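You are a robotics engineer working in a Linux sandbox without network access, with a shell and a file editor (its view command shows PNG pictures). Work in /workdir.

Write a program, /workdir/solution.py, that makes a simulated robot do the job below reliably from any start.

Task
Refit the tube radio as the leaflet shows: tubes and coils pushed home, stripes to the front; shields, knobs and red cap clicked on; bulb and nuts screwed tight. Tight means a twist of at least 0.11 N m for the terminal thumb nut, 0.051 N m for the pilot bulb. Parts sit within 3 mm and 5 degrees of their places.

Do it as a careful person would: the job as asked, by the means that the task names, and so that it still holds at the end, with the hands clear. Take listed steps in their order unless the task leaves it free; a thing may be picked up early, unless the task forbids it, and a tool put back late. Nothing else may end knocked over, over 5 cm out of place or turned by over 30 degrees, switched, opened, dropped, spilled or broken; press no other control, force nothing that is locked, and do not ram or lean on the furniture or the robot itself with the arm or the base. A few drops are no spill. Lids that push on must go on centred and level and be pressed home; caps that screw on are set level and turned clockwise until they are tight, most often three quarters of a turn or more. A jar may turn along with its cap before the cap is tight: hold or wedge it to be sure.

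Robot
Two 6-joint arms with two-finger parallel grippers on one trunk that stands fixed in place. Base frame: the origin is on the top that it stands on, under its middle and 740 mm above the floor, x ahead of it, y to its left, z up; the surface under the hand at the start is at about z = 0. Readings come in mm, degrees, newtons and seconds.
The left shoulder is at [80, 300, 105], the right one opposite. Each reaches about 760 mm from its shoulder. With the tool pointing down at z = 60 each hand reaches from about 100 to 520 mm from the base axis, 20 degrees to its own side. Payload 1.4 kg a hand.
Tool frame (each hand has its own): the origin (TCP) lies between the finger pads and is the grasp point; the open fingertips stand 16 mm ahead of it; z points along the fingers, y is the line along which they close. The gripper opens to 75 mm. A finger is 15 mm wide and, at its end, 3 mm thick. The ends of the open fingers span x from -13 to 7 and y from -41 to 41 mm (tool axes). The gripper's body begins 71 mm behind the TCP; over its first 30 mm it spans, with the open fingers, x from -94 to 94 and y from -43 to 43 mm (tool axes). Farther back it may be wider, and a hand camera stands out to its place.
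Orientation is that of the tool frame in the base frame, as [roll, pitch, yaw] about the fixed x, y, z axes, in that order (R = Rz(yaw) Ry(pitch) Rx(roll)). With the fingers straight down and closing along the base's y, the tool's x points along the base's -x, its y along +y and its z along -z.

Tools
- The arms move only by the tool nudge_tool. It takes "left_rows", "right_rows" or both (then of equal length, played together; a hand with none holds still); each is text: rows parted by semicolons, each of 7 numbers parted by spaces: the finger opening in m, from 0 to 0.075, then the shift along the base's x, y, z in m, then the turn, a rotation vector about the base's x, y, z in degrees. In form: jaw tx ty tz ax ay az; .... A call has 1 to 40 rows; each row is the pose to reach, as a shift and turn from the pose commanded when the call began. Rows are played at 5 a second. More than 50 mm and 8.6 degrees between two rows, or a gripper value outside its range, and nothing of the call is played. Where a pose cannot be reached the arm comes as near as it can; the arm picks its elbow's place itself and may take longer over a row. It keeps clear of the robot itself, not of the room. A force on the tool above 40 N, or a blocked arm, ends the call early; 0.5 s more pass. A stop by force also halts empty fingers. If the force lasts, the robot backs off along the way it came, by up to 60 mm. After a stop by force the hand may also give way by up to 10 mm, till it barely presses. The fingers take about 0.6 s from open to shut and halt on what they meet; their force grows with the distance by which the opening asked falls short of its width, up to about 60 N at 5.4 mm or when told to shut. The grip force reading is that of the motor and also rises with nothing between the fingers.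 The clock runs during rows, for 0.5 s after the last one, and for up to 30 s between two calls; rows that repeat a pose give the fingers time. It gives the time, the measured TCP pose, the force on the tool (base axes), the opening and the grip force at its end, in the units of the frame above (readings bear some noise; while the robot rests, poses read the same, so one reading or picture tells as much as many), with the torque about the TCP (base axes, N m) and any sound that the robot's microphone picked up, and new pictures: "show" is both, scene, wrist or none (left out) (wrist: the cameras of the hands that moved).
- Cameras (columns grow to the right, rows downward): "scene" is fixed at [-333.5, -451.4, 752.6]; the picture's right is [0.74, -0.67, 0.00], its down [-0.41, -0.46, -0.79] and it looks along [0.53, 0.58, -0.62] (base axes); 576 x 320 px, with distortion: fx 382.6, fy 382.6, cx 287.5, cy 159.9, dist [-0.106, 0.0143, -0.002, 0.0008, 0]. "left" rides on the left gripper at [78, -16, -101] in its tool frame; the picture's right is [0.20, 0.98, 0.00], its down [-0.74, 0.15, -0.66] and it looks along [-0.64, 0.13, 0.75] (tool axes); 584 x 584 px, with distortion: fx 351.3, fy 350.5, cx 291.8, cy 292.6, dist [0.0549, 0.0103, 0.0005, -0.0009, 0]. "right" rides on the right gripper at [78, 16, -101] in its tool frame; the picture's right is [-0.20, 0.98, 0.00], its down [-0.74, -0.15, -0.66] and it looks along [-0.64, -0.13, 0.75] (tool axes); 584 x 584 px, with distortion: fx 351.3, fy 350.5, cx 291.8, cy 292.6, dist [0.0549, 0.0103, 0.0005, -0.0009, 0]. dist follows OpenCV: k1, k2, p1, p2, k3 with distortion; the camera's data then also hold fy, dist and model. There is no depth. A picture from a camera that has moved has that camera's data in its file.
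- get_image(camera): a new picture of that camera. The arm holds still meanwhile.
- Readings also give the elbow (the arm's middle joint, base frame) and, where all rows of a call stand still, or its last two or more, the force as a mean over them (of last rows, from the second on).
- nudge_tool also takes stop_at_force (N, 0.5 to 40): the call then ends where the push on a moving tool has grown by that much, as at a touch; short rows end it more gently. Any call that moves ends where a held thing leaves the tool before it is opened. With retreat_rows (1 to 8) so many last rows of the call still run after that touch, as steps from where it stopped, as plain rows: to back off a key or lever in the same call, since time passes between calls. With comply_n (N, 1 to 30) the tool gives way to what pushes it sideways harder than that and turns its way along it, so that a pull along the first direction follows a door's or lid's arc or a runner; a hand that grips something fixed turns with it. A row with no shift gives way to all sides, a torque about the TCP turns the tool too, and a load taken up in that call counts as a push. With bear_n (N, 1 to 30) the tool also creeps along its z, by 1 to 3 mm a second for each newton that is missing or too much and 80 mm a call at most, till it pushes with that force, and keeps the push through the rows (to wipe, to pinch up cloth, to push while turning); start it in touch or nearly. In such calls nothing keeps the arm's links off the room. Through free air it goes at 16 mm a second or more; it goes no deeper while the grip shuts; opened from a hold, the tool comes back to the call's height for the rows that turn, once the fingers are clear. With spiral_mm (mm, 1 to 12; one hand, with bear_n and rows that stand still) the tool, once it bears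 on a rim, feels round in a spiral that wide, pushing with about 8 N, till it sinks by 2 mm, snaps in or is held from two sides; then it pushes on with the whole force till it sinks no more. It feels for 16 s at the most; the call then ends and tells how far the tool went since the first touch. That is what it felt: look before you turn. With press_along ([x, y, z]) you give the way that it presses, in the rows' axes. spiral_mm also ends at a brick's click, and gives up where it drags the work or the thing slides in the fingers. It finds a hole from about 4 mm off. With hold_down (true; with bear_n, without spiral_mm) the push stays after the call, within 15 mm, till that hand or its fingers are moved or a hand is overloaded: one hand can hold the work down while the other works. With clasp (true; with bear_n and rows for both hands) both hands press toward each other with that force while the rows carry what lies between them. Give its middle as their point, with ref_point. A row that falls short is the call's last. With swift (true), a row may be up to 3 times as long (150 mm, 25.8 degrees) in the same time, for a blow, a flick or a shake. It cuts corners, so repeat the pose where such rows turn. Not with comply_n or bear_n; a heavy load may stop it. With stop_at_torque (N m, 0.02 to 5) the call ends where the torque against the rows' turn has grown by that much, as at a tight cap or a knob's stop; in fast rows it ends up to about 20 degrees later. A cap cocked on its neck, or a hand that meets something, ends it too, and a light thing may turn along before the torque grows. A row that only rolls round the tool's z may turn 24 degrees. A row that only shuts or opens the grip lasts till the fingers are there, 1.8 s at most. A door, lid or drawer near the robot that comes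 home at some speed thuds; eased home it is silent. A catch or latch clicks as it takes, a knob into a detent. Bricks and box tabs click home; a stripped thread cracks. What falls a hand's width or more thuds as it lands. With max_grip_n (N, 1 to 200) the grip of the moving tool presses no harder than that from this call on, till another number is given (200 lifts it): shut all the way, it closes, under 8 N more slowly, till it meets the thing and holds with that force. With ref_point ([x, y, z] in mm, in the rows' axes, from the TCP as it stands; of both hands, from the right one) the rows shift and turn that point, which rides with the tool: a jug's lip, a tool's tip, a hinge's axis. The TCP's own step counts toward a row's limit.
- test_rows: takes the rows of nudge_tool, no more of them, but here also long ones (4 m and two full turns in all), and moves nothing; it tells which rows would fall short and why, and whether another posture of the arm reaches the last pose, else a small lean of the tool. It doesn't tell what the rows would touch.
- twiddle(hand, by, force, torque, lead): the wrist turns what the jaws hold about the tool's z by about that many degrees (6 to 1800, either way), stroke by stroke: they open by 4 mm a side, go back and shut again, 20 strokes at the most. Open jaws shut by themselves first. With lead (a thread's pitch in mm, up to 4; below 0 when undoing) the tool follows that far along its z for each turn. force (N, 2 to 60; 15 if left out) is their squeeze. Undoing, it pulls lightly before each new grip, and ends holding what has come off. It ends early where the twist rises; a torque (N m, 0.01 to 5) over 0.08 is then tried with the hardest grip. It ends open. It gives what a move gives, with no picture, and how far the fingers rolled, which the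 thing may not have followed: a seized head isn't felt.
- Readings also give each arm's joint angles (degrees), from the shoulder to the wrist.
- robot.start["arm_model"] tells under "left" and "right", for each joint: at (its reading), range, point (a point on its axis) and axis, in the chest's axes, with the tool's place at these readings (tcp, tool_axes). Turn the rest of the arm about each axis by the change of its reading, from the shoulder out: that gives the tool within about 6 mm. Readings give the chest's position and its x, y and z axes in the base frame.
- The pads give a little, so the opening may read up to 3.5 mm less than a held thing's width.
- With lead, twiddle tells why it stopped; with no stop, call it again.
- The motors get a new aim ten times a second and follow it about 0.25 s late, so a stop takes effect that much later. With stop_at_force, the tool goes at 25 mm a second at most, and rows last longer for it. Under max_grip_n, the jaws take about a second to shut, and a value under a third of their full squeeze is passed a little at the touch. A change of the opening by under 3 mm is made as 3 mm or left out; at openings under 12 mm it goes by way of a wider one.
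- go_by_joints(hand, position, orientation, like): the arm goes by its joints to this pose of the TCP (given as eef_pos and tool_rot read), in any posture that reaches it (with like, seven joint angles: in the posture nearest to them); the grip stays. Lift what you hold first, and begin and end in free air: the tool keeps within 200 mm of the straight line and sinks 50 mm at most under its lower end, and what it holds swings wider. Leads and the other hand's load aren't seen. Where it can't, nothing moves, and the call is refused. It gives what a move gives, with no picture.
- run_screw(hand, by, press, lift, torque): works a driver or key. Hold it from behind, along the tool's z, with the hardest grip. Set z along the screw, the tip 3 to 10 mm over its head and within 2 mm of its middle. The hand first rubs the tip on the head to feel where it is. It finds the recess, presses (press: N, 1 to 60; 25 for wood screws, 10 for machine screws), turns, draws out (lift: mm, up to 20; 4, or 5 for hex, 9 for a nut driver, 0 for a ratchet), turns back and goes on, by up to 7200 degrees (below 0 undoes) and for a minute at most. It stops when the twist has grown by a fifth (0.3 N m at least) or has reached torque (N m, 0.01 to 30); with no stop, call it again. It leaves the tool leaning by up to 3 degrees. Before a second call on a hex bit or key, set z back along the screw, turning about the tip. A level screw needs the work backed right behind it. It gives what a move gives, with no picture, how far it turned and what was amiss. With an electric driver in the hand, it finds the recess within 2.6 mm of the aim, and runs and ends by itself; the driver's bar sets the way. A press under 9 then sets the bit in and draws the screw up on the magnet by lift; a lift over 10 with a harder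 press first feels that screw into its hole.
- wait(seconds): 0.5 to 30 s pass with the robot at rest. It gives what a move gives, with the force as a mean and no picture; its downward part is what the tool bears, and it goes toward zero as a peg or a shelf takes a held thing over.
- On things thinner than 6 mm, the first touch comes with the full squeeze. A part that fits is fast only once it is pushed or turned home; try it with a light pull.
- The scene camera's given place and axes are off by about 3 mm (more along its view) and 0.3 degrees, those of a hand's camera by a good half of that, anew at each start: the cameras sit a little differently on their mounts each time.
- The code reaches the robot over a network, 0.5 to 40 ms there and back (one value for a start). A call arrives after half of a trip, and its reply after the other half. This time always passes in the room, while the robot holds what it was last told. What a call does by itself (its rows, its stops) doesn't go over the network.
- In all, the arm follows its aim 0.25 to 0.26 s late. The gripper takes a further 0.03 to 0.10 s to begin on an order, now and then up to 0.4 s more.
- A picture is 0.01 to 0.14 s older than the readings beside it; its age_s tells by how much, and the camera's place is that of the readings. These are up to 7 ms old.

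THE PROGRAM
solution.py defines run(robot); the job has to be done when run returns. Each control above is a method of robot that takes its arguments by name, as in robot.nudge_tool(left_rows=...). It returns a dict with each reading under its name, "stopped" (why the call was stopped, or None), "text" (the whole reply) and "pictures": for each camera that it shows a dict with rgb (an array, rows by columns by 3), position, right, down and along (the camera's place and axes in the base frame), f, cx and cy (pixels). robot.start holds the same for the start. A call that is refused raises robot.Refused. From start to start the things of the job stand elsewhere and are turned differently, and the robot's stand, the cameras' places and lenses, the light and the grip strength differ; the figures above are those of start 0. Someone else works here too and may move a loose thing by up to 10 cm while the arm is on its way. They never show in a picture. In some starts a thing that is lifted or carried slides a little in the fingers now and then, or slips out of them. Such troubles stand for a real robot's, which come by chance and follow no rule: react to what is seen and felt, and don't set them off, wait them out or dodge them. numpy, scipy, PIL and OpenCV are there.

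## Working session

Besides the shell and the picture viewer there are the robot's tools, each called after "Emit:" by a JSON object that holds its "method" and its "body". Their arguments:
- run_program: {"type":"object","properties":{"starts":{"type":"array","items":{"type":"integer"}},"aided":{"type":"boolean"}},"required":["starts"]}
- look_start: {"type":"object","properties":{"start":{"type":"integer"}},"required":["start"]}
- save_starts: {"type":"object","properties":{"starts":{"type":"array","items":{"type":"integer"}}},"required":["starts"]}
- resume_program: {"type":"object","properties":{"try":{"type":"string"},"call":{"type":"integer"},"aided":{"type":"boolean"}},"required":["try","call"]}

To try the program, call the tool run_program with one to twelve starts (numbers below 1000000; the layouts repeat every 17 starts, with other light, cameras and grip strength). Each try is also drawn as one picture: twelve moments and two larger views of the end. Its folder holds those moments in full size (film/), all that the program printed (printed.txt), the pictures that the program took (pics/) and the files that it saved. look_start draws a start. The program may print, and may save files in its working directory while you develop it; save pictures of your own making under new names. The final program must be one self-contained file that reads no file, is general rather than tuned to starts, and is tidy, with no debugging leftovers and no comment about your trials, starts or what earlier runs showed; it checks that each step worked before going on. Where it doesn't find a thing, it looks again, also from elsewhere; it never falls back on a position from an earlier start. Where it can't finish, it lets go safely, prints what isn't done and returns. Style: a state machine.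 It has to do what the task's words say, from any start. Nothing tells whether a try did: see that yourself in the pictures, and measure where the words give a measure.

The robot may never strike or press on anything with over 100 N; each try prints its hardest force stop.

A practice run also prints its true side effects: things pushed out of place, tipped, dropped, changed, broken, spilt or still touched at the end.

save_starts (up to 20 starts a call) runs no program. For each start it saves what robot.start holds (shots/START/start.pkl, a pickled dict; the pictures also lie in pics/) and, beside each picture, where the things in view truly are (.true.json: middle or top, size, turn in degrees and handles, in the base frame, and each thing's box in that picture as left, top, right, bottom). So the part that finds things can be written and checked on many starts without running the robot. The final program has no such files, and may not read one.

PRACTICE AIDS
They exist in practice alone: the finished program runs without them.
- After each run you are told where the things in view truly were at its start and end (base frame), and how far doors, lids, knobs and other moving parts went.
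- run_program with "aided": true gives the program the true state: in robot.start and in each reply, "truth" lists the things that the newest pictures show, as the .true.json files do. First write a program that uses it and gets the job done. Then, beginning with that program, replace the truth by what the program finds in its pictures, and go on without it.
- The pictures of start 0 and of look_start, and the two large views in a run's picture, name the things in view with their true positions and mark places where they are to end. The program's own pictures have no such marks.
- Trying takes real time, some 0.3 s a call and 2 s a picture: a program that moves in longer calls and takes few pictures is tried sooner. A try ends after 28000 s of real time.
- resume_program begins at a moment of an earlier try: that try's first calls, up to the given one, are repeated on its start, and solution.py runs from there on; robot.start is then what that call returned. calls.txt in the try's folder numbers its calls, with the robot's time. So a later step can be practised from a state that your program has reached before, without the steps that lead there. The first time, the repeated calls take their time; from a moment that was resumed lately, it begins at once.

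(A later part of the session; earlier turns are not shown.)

```bash
cd /workdir && ls src dev runs && wc -l src/* && cat src/00_head* src/10_geometry* src/20_kinematics*
```

```text
dev:
CAL.pkl
LAY.pkl
O.pkl
S.pkl
V.pkl
V2.pkl
aid.py
an1.py
an2.py
ba.py
ba2.py
build.py
cal.py
cal2.py
dat.py
ed.py
ex1.py
ex10.py
ex11.py
ex12.py
ex13.py
ex14.py
ex2.py
ex3.py
ex4.py
ex5.py
ex6.py
ex7.py
ex8.py
ex9.py
exlib.py
fake.py
hook.py
hook2.py
kin.py
kin0.py
lay.py
mech.py
ml.py
mont.py
off1.py
p1.py
p2.py
rect.py
rect2.py
sol.py
t1.py
t10.py
t11.py
t12.py
t2.py
t3.py
t4.py
t5.py
t6.py
t7.py
t8.py
t9.py
v1.py
v2.py

runs:
002_start1
003_start1
004_start1
004_start10
005_start1
006_start1
007_start2
007_start26
007_start46
008_start1
009_start1
010_start1
011_start1
012_start5
013_start0
013_start11
013_start13
013_start15
013_start2
013_start3
013_start5
013_start6
013_start8
014_start17
014_start18
014_start19
014_start20
014_start21
014_start22
014_start23
014_start24
014_start25
015_start40
015_start43
015_start44
015_start45
015_start46
015_start47
015_start48
015_start49
015_start50
016_start18
017_start18
017_start19
017_start22
017_start25
018_start19
019_start19
020_start18

src:
00_head.py
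10_geometry.py
20_kinematics.py
25_contours.py
30_things.py
35_room.py
40_vision.py
42_plate.py
44_finding.py
60_arm.py
65_bench.py
70_planning.py
80_handling.py
   17 src/00_head.py
   87 src/10_geometry.py
  145 src/20_kinematics.py
   43 src/25_contours.py
  180 src/30_things.py
   86 src/35_room.py
  159 src/40_vision.py
   70 src/42_plate.py
  204 src/44_finding.py
  210 src/60_arm.py
   94 src/65_bench.py
  116 src/70_planning.py
  197 src/80_handling.py
 1608 total
"""Refit the tube radio in the order of its leaflet.

Lengths are in mm, angles in degrees, forces in N; a pose is a 4 x 4 matrix. Each arm is first
calibrated on the print of the chassis. A state machine (class Job) then takes the parts one by
one: find, plan, pick, carry, fit and check, setting a part down for a new grip where needed.
"""
import itertools
import re
from dataclasses import dataclass, field
from enum import Enum
from functools import lru_cache

import cv2
import numpy as np
from scipy import ndimage
from scipy.sparse.csgraph import dijkstra
from scipy.spatial.transform import Rotation
# ---------------------------------------------------------------------------------- geometry

UP = np.array([0.0, 0.0, 1.0])


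def rot(axis, angle):
    """Turns about the coordinate axis 0, 1 or 2; angle may be an array."""
    angle = np.radians(angle)
    i, j = (axis + 1) % 3, (axis + 2) % 3
    out = np.zeros(np.shape(angle) + (3, 3))
    out[..., axis, axis] = 1
    out[..., i, i] = out[..., j, j] = np.cos(angle)
    out[..., j, i] = np.sin(angle)
    out[..., i, j] = -out[..., j, i]
    return out


def from_rotvec(vector):
    return Rotation.from_rotvec(np.array(vector, float), degrees=True).as_matrix()


def to_rotvec(matrix):
    return Rotation.from_matrix(matrix).as_rotvec(degrees=True)


def pose(place=(0, 0, 0), axes=np.eye(3)):
    place = np.asarray(place, float)
    out = np.zeros(np.broadcast_shapes(place.shape[:-1], axes.shape[:-2]) + (4, 4))
    out[..., :3, :3], out[..., :3, 3], out[..., 3, 3] = axes, place, 1
    return out


def turned(axes, vector):
    return np.einsum('...ij,...j->...i', axes, vector)


def inverse(frame):
    axes = np.swapaxes(frame[..., :3, :3], -1, -2)
    return pose(-turned(axes, frame[..., :3, 3]), axes)


def placed(frame, points):
    """Points given in one frame, expressed in its parent."""
    return np.asarray(points, float) @ frame[:3, :3].T + frame[:3, 3]


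def shifted(frame, shift):
    return pose(frame[..., :3, 3] + shift, frame[..., :3, :3])


def twisted(frame, twist):
    """The frame shifted by twist[:3] and turned on the spot by twist[3:]."""
    return pose(frame[:3, 3] + twist[:3], from_rotvec(twist[3:]) @ frame[:3, :3])


def twist_between(start, end):
    turn = to_rotvec(end[..., :3, :3] @ np.swapaxes(start[..., :3, :3], -1, -2))
    return np.concatenate([end[..., :3, 3] - start[..., :3, 3], turn], -1)


def length(vector):
    return np.linalg.norm(vector, axis=-1)


def unit(vector):
    return vector / np.maximum(length(vector), 1e-9)[..., None]


def heading(vector):
    return np.degrees(np.arctan2(vector[..., 1], vector[..., 0]))


def wrapped(angle):
    return (angle + 180) % 360 - 180


def angle_between(a, b):
    return np.degrees(np.arccos(np.clip(np.sum(a * b, -1), -1, 1)))


def ring(radius, height, angles):
    angles = np.radians(angles)
    return np.stack(np.broadcast_arrays(radius * np.cos(angles), radius * np.sin(angles),
                                        height), -1).astype(float)


SPINS = pose(axes=rot(2, np.arange(0, 360, 10)))
# -------------------------------------------------------------------------------- kinematics

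SHOULDER = {'left': np.array([60.0, 300.0, 105.0]), 'right': np.array([60.0, -300.0, 105.0])}
JOINT_AXES = (2, 1, 1, 1, 0, 2)
LINKS = np.array([[20, 0, 0], [0, 0, 264], [245, 0, 60], [0, 0, -74], [0, 0, 0],
                  [-44, 0, -166.3]])
LINK_MASSES = ((1, 1.47, (0, 0, 132)), (2, 0.98, (125, 0, 54)), (3, 0.47, (55, 0, -55)),
               (4, 0.4, (0, 0, -5)), (5, 0.7, (-15, 0, -75)))
JOINT_LOW = np.array([-145.0, -84, -53, -174, -84, -114])
JOINT_HIGH = np.array([145.0, 114, 81, -4.5, 84, 114])
STIFFNESS = np.radians([80.0, 80, 80, 10, 10, 10])  # N m per degree
FINGERS_DOWN = np.diag([-1.0, 1.0, -1.0])


def chain(hand, joints):
    """The pose of the TCP, and each link's origin and axes, for joint angles (..., 6)."""
    axes, place, origins, frames = np.eye(3), SHOULDER[hand], [], []
    for i, axis in enumerate(JOINT_AXES):
        axes = axes @ rot(axis, joints[..., i])
        origins.append(np.broadcast_to(place, axes.shape[:-1]))
        frames.append(axes)
        place = place + axes @ LINKS[i]
    return pose(place, axes @ FINGERS_DOWN), origins, frames


def forward(hand, joints):
    return chain(hand, joints)[0]


def backward(hand, tool):
    """Joint angles for tool poses, elbow up; NaN where a pose is too far off."""
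    axes = tool[..., :3, :3]
    wrist = tool[..., :3, 3] + axes @ LINKS[5] - SHOULDER[hand]
    swing = heading(wrist)
    rest = rot(2, -swing) @ axes @ FINGERS_DOWN
    lean = np.degrees(np.arcsin(np.clip(-rest[..., 1, 2], -1, 1)))
    pitch = np.arctan2(rest[..., 0, 2], rest[..., 2, 2])
    roll = np.degrees(np.arctan2(rest[..., 1, 0], rest[..., 1, 1]))
    out = length(wrist[..., :2]) + 74 * np.sin(pitch) - 20
    up = wrist[..., 2] + 74 * np.cos(pitch)
    upper, fore, span = LINKS[1, 2], length(LINKS[2]), np.hypot(out, up)
    span = np.where((span > 30) & (span < upper + fore - 0.5), span, np.nan)
    at_shoulder = np.arccos((upper ** 2 + span ** 2 - fore ** 2) / (2 * upper * span))
    at_elbow = np.arccos((upper ** 2 + fore ** 2 - span ** 2) / (2 * upper * fore))
    shoulder = np.degrees(np.arctan2(out, up) - at_shoulder)
    elbow = 180 - np.degrees(at_elbow + np.arctan2(LINKS[2, 0], LINKS[2, 2]))
    return np.stack([swing, shoulder, elbow, np.degrees(pitch) - shoulder - elbow, lean, roll], -1)


def joint_room(joints):
    """Degrees left to the nearest joint limit; negative beyond one or out of reach."""
    return np.nan_to_num(np.minimum(joints - JOINT_LOW, JOINT_HIGH - joints).min(-1), nan=-99)


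def joint_torques(hand, joints, force, point):
    """Torques (N m) about the joints from a force that acts at a point of the hand."""
    _, origins, frames = chain(hand, joints)
    return np.array([frames[i][:, axis] @ np.cross(point - origins[i], force) / 1000
                     for i, axis in enumerate(JOINT_AXES)])


def weight_torques(hand, joints):
    _, origins, frames = chain(hand, joints)
    out = np.zeros(np.shape(joints))
    for link, mass, centre in LINK_MASSES:
        at = origins[link] + frames[link] @ centre
        for i in range(1, link + 1):
            lever, axis = at - origins[i], frames[i][..., JOINT_AXES[i]]
            out[..., i] += 0.00981 * mass * (axis[..., 1] * lever[..., 0]
                                             - axis[..., 0] * lever[..., 1])
    return out


class Calibration:
    """Where a hand and its camera truly are, given the joint readings.

    The values are: shift (3) and tilt (2) of the arm's foot, joint offsets (6), sag per
    N m of weight (4) and play (4) of the middle joints, and the camera's twist on its mount (6).
    """
    EXPECTED = np.r_[np.zeros(11), 0.03, 0.05, 0.35, 0.7, np.full(4, 0.06), np.zeros(6)]
    SPREAD = np.r_[25, 25, 8, 0.6, 1.2, 3, 1, 1, 3, 3, 3, 0.02, 0.04, 0.15, 0.25,
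                   np.full(4, 0.08), 1.2, 1.2, 1.2, 0.12, 0.12, 0.12]
    NOISE = np.diag([0.3, 0.3, 0.2, 0.07, 0.07, 0.07]) ** 2

    def __init__(self, hand, given_mount):
        self.hand, self.given_mount = hand, given_mount
        self.values = self.EXPECTED.copy()
        self.covariance = np.diag(self.SPREAD ** 2)
        self.sightings = []

    def foot(self, values):
        axes = from_rotvec([values[3], values[4], 0])
        return pose(values[:3] + SHOULDER[self.hand] - axes @ SHOULDER[self.hand], axes)

    def bend(self, joints, values):
        load = weight_torques(self.hand, joints)
        return (values[5:11] + np.r_[0, values[11:15], 0] * load
                + np.r_[0, values[15:19], 0] * np.tanh(load / 0.05))

    def tool(self, joints, values=None):
        values = self.values if values is None else values
        return self.foot(values) @ forward(self.hand, joints + self.bend(joints, values))

    def links(self, joints):
        """The true poses of the tool and of each link."""
        tool, origins, frames = chain(self.hand, joints + self.bend(joints, self.values))
        foot = self.foot(self.values)
        return foot @ tool, [foot @ pose(*link) for link in zip(origins, frames)]

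    def mount(self, values=None):
        return twisted(self.given_mount, (self.values if values is None else values)[19:])

    def joints(self, tool):
        """The readings at which the hand truly has these poses."""
        true = backward(self.hand, inverse(self.foot(self.values)) @ tool)
        return true - self.bend(true - self.values[5:11], self.values)

    def sensitivity(self, joints):
        """The camera's poses at these readings and their change with each value."""
        def camera(values):
            return self.tool(joints, values) @ self.mount(values)
        now = camera(self.values)
        steps = np.eye(len(self.values)) * 1e-3
        return now, np.stack([twist_between(now, camera(self.values + s)) for s in steps], -1) * 1e3

    def doubt(self, joints):
        """Covariance of the camera's pose at these readings."""
        change = self.sensitivity(joints)[1]
        return change @ self.covariance @ np.swapaxes(change, -1, -2) + self.NOISE

    def learn(self, joints, camera, covariance):
        """Take in one more measured camera pose."""
        whiten = np.linalg.inv(np.linalg.cholesky(covariance + self.NOISE))
        self.sightings.append((joints, camera, whiten))
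        joints, cameras, whiten = (np.array(column) for column in zip(*self.sightings))
        for step in range(3):
            now, change = self.sensitivity(joints)
            miss, change = turned(whiten, twist_between(now, cameras)), whiten @ change
            robust = step > 0 or len(joints) > 6
            weight = 1 / (1 + robust * np.sum(miss ** 2, -1) / 30)
            normal = np.einsum('n,nij,nik->jk', weight, change, change) + np.diag(self.SPREAD ** -2)
            pull = (np.einsum('n,nij,ni->j', weight, change, miss)
                    + (self.EXPECTED - self.values) / self.SPREAD ** 2)
            self.covariance = np.linalg.inv(normal)
            self.values = self.values + self.covariance @ pull
```

```bash
cd /workdir && cat src/25_contours* src/30_things* src/35_room*
```

```text
# ---------------------------------------------------------------------------------- contours
# A contour is a tuple of arrays: points, tangents, outward directions, and the colour classes
# on their inner and outer side.

TABLE_GREEN = np.array([100.0, 135.0, 110.0])
# Ranges of hue, saturation and brightness once the table has its usual green. They may overlap.
COLOURS = {'table': ((118, 160), (0.17, 0.4), (42, 230)),
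           'wood': ((31, 48), (0.33, 0.55), (68, 999)),
           'red': ((-18, 16), (0.42, 1), (50, 999)),
           'yellow': ((35, 62), (0.56, 1), (60, 999)),
           'blue': ((200, 290), (0.2, 1), (35, 999)),
           'brown': ((-15, 35), (0.2, 0.8), (20, 130)),
           'brass': ((38, 90), (0.52, 1), (35, 999)),
           'copper': ((-60, 29), (0.2, 1), (45, 999)),
           'dark': ((-60, 300), (0, 1), (0, 66)),
           'grey': ((-60, 300), (0, 0.165), (45, 999)),
           'pale': ((-60, 118), (0, 0.3), (80, 999)),
           'white': ((-60, 300), (0, 0.2), (140, 999))}


@lru_cache(None)
def bits(names):
    return sum(1 << [*COLOURS, 'any'].index(name) for name in names.split())


def circle(radius, height, inner, outer, count, centre=(0, 0)):
    angles = np.arange(count) * 360 / count
    return (ring(radius, height, angles) + (*centre, 0), ring(1, 0, angles + 90), ring(1, 0, angles),
            np.full(count, bits(inner)), np.full(count, bits(outer)))


def stroke(start, end, outward, inner, outer, count):
    along = np.subtract(end, start)
    return (start + np.outer((np.arange(count) + 1) / (count + 1), along), np.tile(along, (count, 1)),
            np.tile(outward, (count, 1)), np.full(count, bits(inner)), np.full(count, bits(outer)))


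def joined(contours):
    return tuple(np.concatenate(column) for column in zip(*contours))


def only(contour, keep):
    return tuple(column[keep] for column in contour)
# ------------------------------------------------------------------------------------- parts
# A part's frame has z along its axis, the origin in the foot of its body and the stripe at -x.
# The chassis' frame has its origin in the middle of the top plate and its front at -x.

@dataclass(eq=False)
class Kind:
    name: str
    outline: tuple       # (radius, height, colours up to the next corner), from the foot up
    grips: tuple = ()    # (height on the part, how far that point is ahead of the TCP)
    seat: float = 0.0    # height of its foot over the plate when it is home
    entry: float = 0.0   # ... when it first meets its socket
    clear: float = 0.0   # ... when it passes over all that it encloses
    stripe: tuple = ()   # (colour, top); it is 4 mm wide and begins at the foot
    pins: float = 0.0    # their length
    glass: tuple = ()    # (radius, height) of a clear envelope
    post: float = 0.0    # radius of what stands on the plate to take it
    twist: float = 0.0   # N m that count as tight

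    def __post_init__(self):
        self.corners = np.array([corner[:2] for corner in self.outline], float)
        self.colours = np.array([bits(corner[2]) for corner in self.outline[:-1]])
        self.sides = np.diff(self.corners, axis=0)
        self.normals = unit(self.sides)[:, ::-1] * (1, -1)
        self.hull = np.array([*self.corners, *self.glass, (10 * (self.pins > 0), -self.pins)])
        self.radius, self.height = self.hull.max(0)
        self.middle = np.array([0, 0, (self.height - self.pins) / 2])
        self.opening = 2 * self.radius + 12
        lying = min((self.resting(tilt) for tilt in np.arange(75, 105, 0.5)),
                    key=lambda frame: placed(frame, self.middle)[2] + 3 * abs(frame[2, 2]))
        self.rests = self.resting(0), lying, self.resting(180)
        at, side = (np.repeat(column, 9, 0) for column in self.spread(self.radius / 5 + self.height / 25))
        angle = np.arange(len(side)) * 41.7
        colours = self.colours[side]
        weights = at[:, 0] / np.sqrt((colours[:, None] == colours) @ at[:, 0])
        self.skin = only((ring(*at.T, angle), ring(*self.normals[side].T, angle), colours, weights), colours > 0)

    def resting(self, tilt):
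        """Its frame when it rests at this tilt with its middle over the origin."""
        frame = pose(axes=rot(1, tilt)) @ pose(-self.middle)
        return shifted(frame, -self.extent(frame)[0] * UP)

    def extent(self, frame):
        """The heights of its lowest and highest point."""
        heights = frame[2, 3] + self.hull[:, 1] * frame[2, 2]
        radii = self.hull[:, 0] * length(frame[2, :2])
        return np.min(heights - radii), np.max(heights + radii)

    def spheres(self):
        size = min(self.radius, self.height / 2)
        heights = np.linspace(size - self.pins, self.height - size, int(self.height / size) + 1)
        return np.array([(0, 0, height, self.radius + 1) for height in heights])

    def spread(self, spacing):
        """Points spread evenly along the outline, with the side that each lies on."""
        ends = np.r_[0, np.cumsum(length(self.sides))]
        at = np.interp(np.arange(spacing / 2, ends[-1], spacing), ends, np.arange(len(ends)))
        side = at.astype(int)
        return self.corners[side] + self.sides[side] * (at % 1)[:, None], side

    def showing(self, points, eye):
        """Which points the part does not hide: their rays meet none of its cones."""
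        points, rays = points[:, None], unit(eye - points)[:, None]
        across, up = self.normals[:, 0] ** 2, self.normals[:, 1]
        level = np.sum(self.normals * self.corners[:-1], 1) - up * points[..., 2]
        a = across * length(rays[..., :2]) ** 2 - (up * rays[..., 2]) ** 2 + 1e-12
        b = across * np.sum((points * rays)[..., :2], -1) + level * up * rays[..., 2]
        c = across * length(points[..., :2]) ** 2 - level ** 2
        steps = (np.multiply.outer((-1, 1), np.sqrt(np.maximum(b * b - a * c, 0))) - b) / a
        hits = points + steps[..., None] * rays
        hits = np.stack([length(hits[..., :2]), hits[..., 2]], -1) - self.corners[:-1]
        along = np.sum(hits * self.sides, -1) / length(self.sides) ** 2
        met = (np.abs(np.sum(hits * self.normals, -1)) < 0.01) & (np.abs(along - 0.5) < 0.5)
        return ~(met & (steps > 0.5)).any((0, 2))

    def contour(self, eye, spacing=1.5):
        """Its silhouette and the plain edges within it, as seen from the eye."""
        at, side = self.spread(spacing)
        normal = self.normals[side]
        cosine = np.sum(normal * (at - (0, eye[2])), 1) / (normal[:, 0] * length(eye[:2]) + 1e-9)
        at, side, normal, cosine = only((at, side, normal, cosine), np.abs(cosine) < 0.9)
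        contours = [(ring(*at.T, angle), ring(*self.sides[side].T, angle), ring(*normal.T, angle),
                     self.colours[side], np.full(len(side), bits('any')))
                    for angle in heading(eye) + np.outer((-1, 1), np.degrees(np.arccos(cosine)))]
        counts = (2 * np.pi * self.corners[1:-1, 0] / spacing).astype(int)
        above = np.repeat(np.arange(len(counts)), counts) + 1
        angle = np.concatenate([np.linspace(0, 360, count, endpoint=False) for count in counts])
        points, tangents = ring(*self.corners[above].T, angle), ring(1, 0, angle + 90)
        lower, upper = (ring(*self.normals[side].T, angle) for side in (above - 1, above))
        slants = [np.sum(normal * unit(eye - points), 1) for normal in (lower, upper)]
        first, second = self.colours[above - 1], self.colours[above]
        anything = np.full(len(above), bits('any'))
        contours.append(only((points, tangents, lower + upper, np.where(slants[0] > 0, first, second), anything),
                             slants[0] * slants[1] < 0))
        plain = (first & second == 0) | (np.sum(lower * upper, 1) < 0.4)
        contours.append(only((points, tangents, ring(*self.sides[above].T, angle), first,
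                              np.where(second, second, anything)), plain & (np.minimum(*slants) > 0.2)))
        contour = joined(contours)
        return only(contour, (contour[3] > 0) & self.showing(contour[0], eye))


def coil(colour, stripe):
    wound = colour + ' copper'
    outline = ((0, 0, colour), (15.6, 0, colour), (16, 15, wound), (16.4, 17, wound),
               (16.4, 45, colour), (16, 52, ''), (18, 52, colour), (18, 56, colour),
               (13, 56, colour), (13, 52, colour), (0, 52))
    return Kind(colour + ' coil', outline, ((48, 0), (50, 8)), 0, 14, 14, (stripe, 13), 14)


def knob(name, colour, skirt, top, inlay):
    outline = ((0, 0, ''), (3.3, 0, colour), (skirt, 0, colour), (skirt, 3, colour),
               (skirt - 1, 4.5, colour), (top + 0.8, 16, colour), (top, 19, colour + ' wood grey'),
               (inlay, 19, 'brass'), (inlay - 1, 19.8, 'brass'), (0, 20))
    return Kind(name, outline, ((12, 9), (14, 11)), 3, 16, 16, post=5)


def tube(name, colour, stripe, base, mica, silver, glass, grip):
    """mica: the discs' radius and heights; silver: the corners of the mirrored top."""
    disc, low, high = mica
    outline = ((0, 0, colour), (base, 0, colour), (base, 23, ''), (4, 24, ''), (4, low, ''),
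               (disc, low, ''), (disc / 2, low + 0.5, ''), (disc / 2, high - 0.5, ''),
               (disc, high, 'grey'), (0, high, ''), (0, silver[0][1], ''),
               *((*corner, 'grey') for corner in silver))
    return Kind(name, outline, ((grip, 0),), 0, 14, 14, (stripe, 21), 14, glass)


LIGHT = 'pale grey'
NUT = Kind('thumb nut', ((2.8, 0, 'brass'), (7, 0, 'brass'), (7, 4, 'brass'), (11, 4, 'brass'),
                         (10.8, 14, 'brass'), (2.8, 14, ''), (2.8, 0)),
           ((9, 10), (10, 12)), 6, 19, 19, post=7, twist=0.11)
BULB = Kind('pilot bulb', ((0, 0, 'brass'), (2.5, 0, 'brass'), (4.2, 2, 'brass'), (4.2, 10, 'brass'),
                           (5.8, 10, 'brass'), (6, 12, 'pale'), (7.5, 15, 'pale'),
                           (7.5, 24, 'pale'), (5.5, 28.5, 'pale'), (0, 30)),
            ((20, 9), (21, 14)), 2, 12, 12, post=10.5, twist=0.051)
CAP = Kind('red cap', ((0, 12, ''), (11, 12, ''), (11, 0, ''), (13.5, 0, 'grey'), (13.5, 12, 'red'),
                       (13, 30, 'red'), (9.5, 36.5, 'red'), (0, 39)),
           ((22, 6), (23, 11)), 0, 12, 33)
SHIELD = Kind('tube shield', ((0, 0, 'dark grey'), (19.7, 0, 'grey'), (19.5, 77, 'grey'),
                              (16.5, 82, 'grey'), (6.8, 82, ''), (0, 82)),
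              ((62, 2), (64, 9), (42, 4)), 0, 7, 75, post=18)
SMALL_KNOB = knob('small knob', 'brown', 12.5, 9.8, 6.3)
LARGE_KNOB = knob('large knob', 'dark', 18.5, 15.8, 9.5)
RED_COIL, YELLOW_COIL, BLUE_COIL = coil('red', LIGHT), coil('yellow', 'dark'), coil('blue', LIGHT)
SLIM_TUBE = tube('slim tube', 'dark', LIGHT, 14, (10, 30, 57), ((11.5, 67), (7, 72.5), (0, 74)),
                 ((13.5, 60),), 52)
POWER_TUBE = tube('power tube', 'brown', LIGHT, 16, (13.5, 36, 75), ((13, 89), (8, 96), (0, 97)),
                  ((20, 58), (18, 68), (12.5, 88)), 60)
RECTIFIER = tube('rectifier tube', LIGHT, 'red', 16, (15.5, 37, 78), ((12.5, 94.5), (6, 99.5), (0, 100)),
                 ((22, 62), (23, 74), (20, 87)), 74)
MAST_FOOT = Kind('foot of the mast', ((0, 0, ''), (50, 0, 'grey dark'), (50, 50, 'grey dark'), (0, 50)))

PLATE_HEIGHT, HOLDER_HEIGHT = 50.0, 20.0
# The leaflet's steps in their order, with each part's place on the plate.
LEAFLET = (((NUT, (-70, 152)), (NUT, (-70, 102))),
           ((BULB, (-70, -148)),),
           ((CAP, (-70, -148)),),
           ((LARGE_KNOB, (-70, -24)), (SMALL_KNOB, (-70, 42)), (SMALL_KNOB, (-70, -88))),
           ((BLUE_COIL, (-4, -140)), (YELLOW_COIL, (-4, 0)), (RED_COIL, (-4, 140))),
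           ((SLIM_TUBE, (-4, -70)), (SLIM_TUBE, (-4, 70))),
           ((SHIELD, (-4, 70)), (SHIELD, (-4, -70))),
           ((RECTIFIER, (64, -25)),),
           ((POWER_TUBE, (64, 55)), (POWER_TUBE, (64, 130))))
STEPS = sum(LEAFLET, ())


@dataclass(eq=False)
class Part:
    kind: Kind
    frame: np.ndarray
    stripe_seen: bool = False
    in_socket: bool = False
    fitted: bool = False
    troubles: int = 0
    views: list = field(default_factory=list)  # pictures of it where it now is

    @property
    def middle(self):
        return placed(self.frame, self.kind.middle)

    def block(self):
        return column(self.frame, self.kind.radius, -self.kind.pins, self.kind.height)
# --------------------------------------------------------------------------------- obstacles

ROOMY = 25.0  # a clearance beyond which nothing is gained


class Block:
    """A box between two corners of a frame, its upright edges rounded."""

    def __init__(self, frame, low, high, rounding=0.0):
        self.frame = frame @ pose(np.add(low, high) / 2)
        self.half, self.rounding = np.subtract(high, low) / 2, rounding
        self.span = np.abs(self.frame[:3, :3]) @ self.half

    def distance(self, points):
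        def corner(a, b):
            return np.hypot(np.maximum(a, 0), np.maximum(b, 0)) + np.minimum(np.maximum(a, b), 0)
        local = np.abs((points - self.frame[:3, 3]) @ self.frame[:3, :3]) - self.half
        x, y, z = np.moveaxis(local, -1, 0)
        return corner(corner(x + self.rounding, y + self.rounding) - self.rounding, z)


def column(frame, radius, low, high):
    return Block(frame, (-radius, -radius, low), (radius, radius, high), radius)


def clearance(spheres, blocks, enough=ROOMY):
    """The least gap to the blocks for each set of spheres (..., spheres, x y z radius)."""
    flat = spheres.reshape(-1, 4)
    gaps = np.full(len(flat), enough)
    low, high = (flat[:, :3].T - flat[:, 3] - enough).copy(), (flat[:, :3].T + flat[:, 3] + enough).copy()
    lowest, highest = low.min(1, initial=np.inf), high.max(1, initial=-np.inf)
    for block in blocks:
        first, last = block.frame[:3, 3] - block.span, block.frame[:3, 3] + block.span
        if (lowest < last).all() and (highest > first).all():
            near = np.flatnonzero(((low < last[:, None]) & (high > first[:, None])).all(0))
            gaps[near] = np.minimum(gaps[near], block.distance(flat[near, :3]) - flat[near, 3])
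    return gaps.reshape(spheres.shape[:-1]).min(-1)


def moved_spheres(frames, spheres):
    spheres = np.asarray(spheres, float)
    centres = spheres[:, :3] @ np.swapaxes(frames[..., :3, :3], -1, -2) + frames[..., None, :3, 3]
    return np.concatenate([centres, np.broadcast_to(spheres[:, 3:], centres.shape[:-1] + (1,))], -1)


def finger_section(depth):
    """Back edge, front edge and thickness of a finger at some z of the tool."""
    return np.interp(depth, [-52, -38, -22, 15.5], [-92, -60, -40, -7]), 7.0, 6.9 - depth / 4


@lru_cache(None)
def hand_spheres(hand, jaw):
    spheres = []
    for depth in (13.8, 9, 3, -4, -13, -24, -37, -53):
        back, front, thick = finger_section(depth)
        count = 2 + int((front - back - thick) / max(14, 1.1 * thick))
        spheres += [(x, side * (jaw + thick) / 2, depth, thick / 2) for side in (-1, 1)
                    for x in np.linspace(back + thick / 2, front - thick / 2 + 0.5, count)]
    spheres += [(x, y, -80, 17) for x in (-82, -56, -30, -4) for y in (-30, 0, 30)]
    spheres += [(-44, 0, z, 35) for z in (-110, -145, -180)] + [(-82, 0, -104, 19)]
    camera = np.array([83, -17.5 if hand == 'left' else 17.5, -107, 18])
    spheres += [camera, *np.linspace((-15, 0, -122, 13), camera * [1, 1, 1, 0.6], 5)[1:4]]
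    return np.array(spheres, float)


LINK_SPHERES = {1: [(0, 0, z, 38) for z in (120, 170, 215, 264)],
                2: [(x, 0, 58, 38) for x in (55, 105, 155, 200, 245)],
                3: [(48, 0, -28, 36), (68, 0, -74, 38)]}


def foot_blocks(frame):
    return [column(frame, 56, 0, 140), Block(frame, (-42, -106, 0), (42, 106, 18))]


def mast_blocks(frame):
    return [column(frame, 51, 0, 52), Block(frame, (-36, -36, 0), (36, 36, 80)),
            column(frame, 28, 0, 115), column(frame @ pose((0, 0, 90), rot(1, -21)), 26, 0, 600)]


def chassis_blocks(frame):
    blocks = [Block(frame, (-107, -180, -PLATE_HEIGHT), (103, 180, 0)),
              Block(frame, (38, -163, 0), (94, -87, 57))]
    for kind, place in STEPS:
        if kind.post:
            blocks.append(column(frame @ pose((*place, 0)), kind.post, 0, kind.entry))
    return blocks
```

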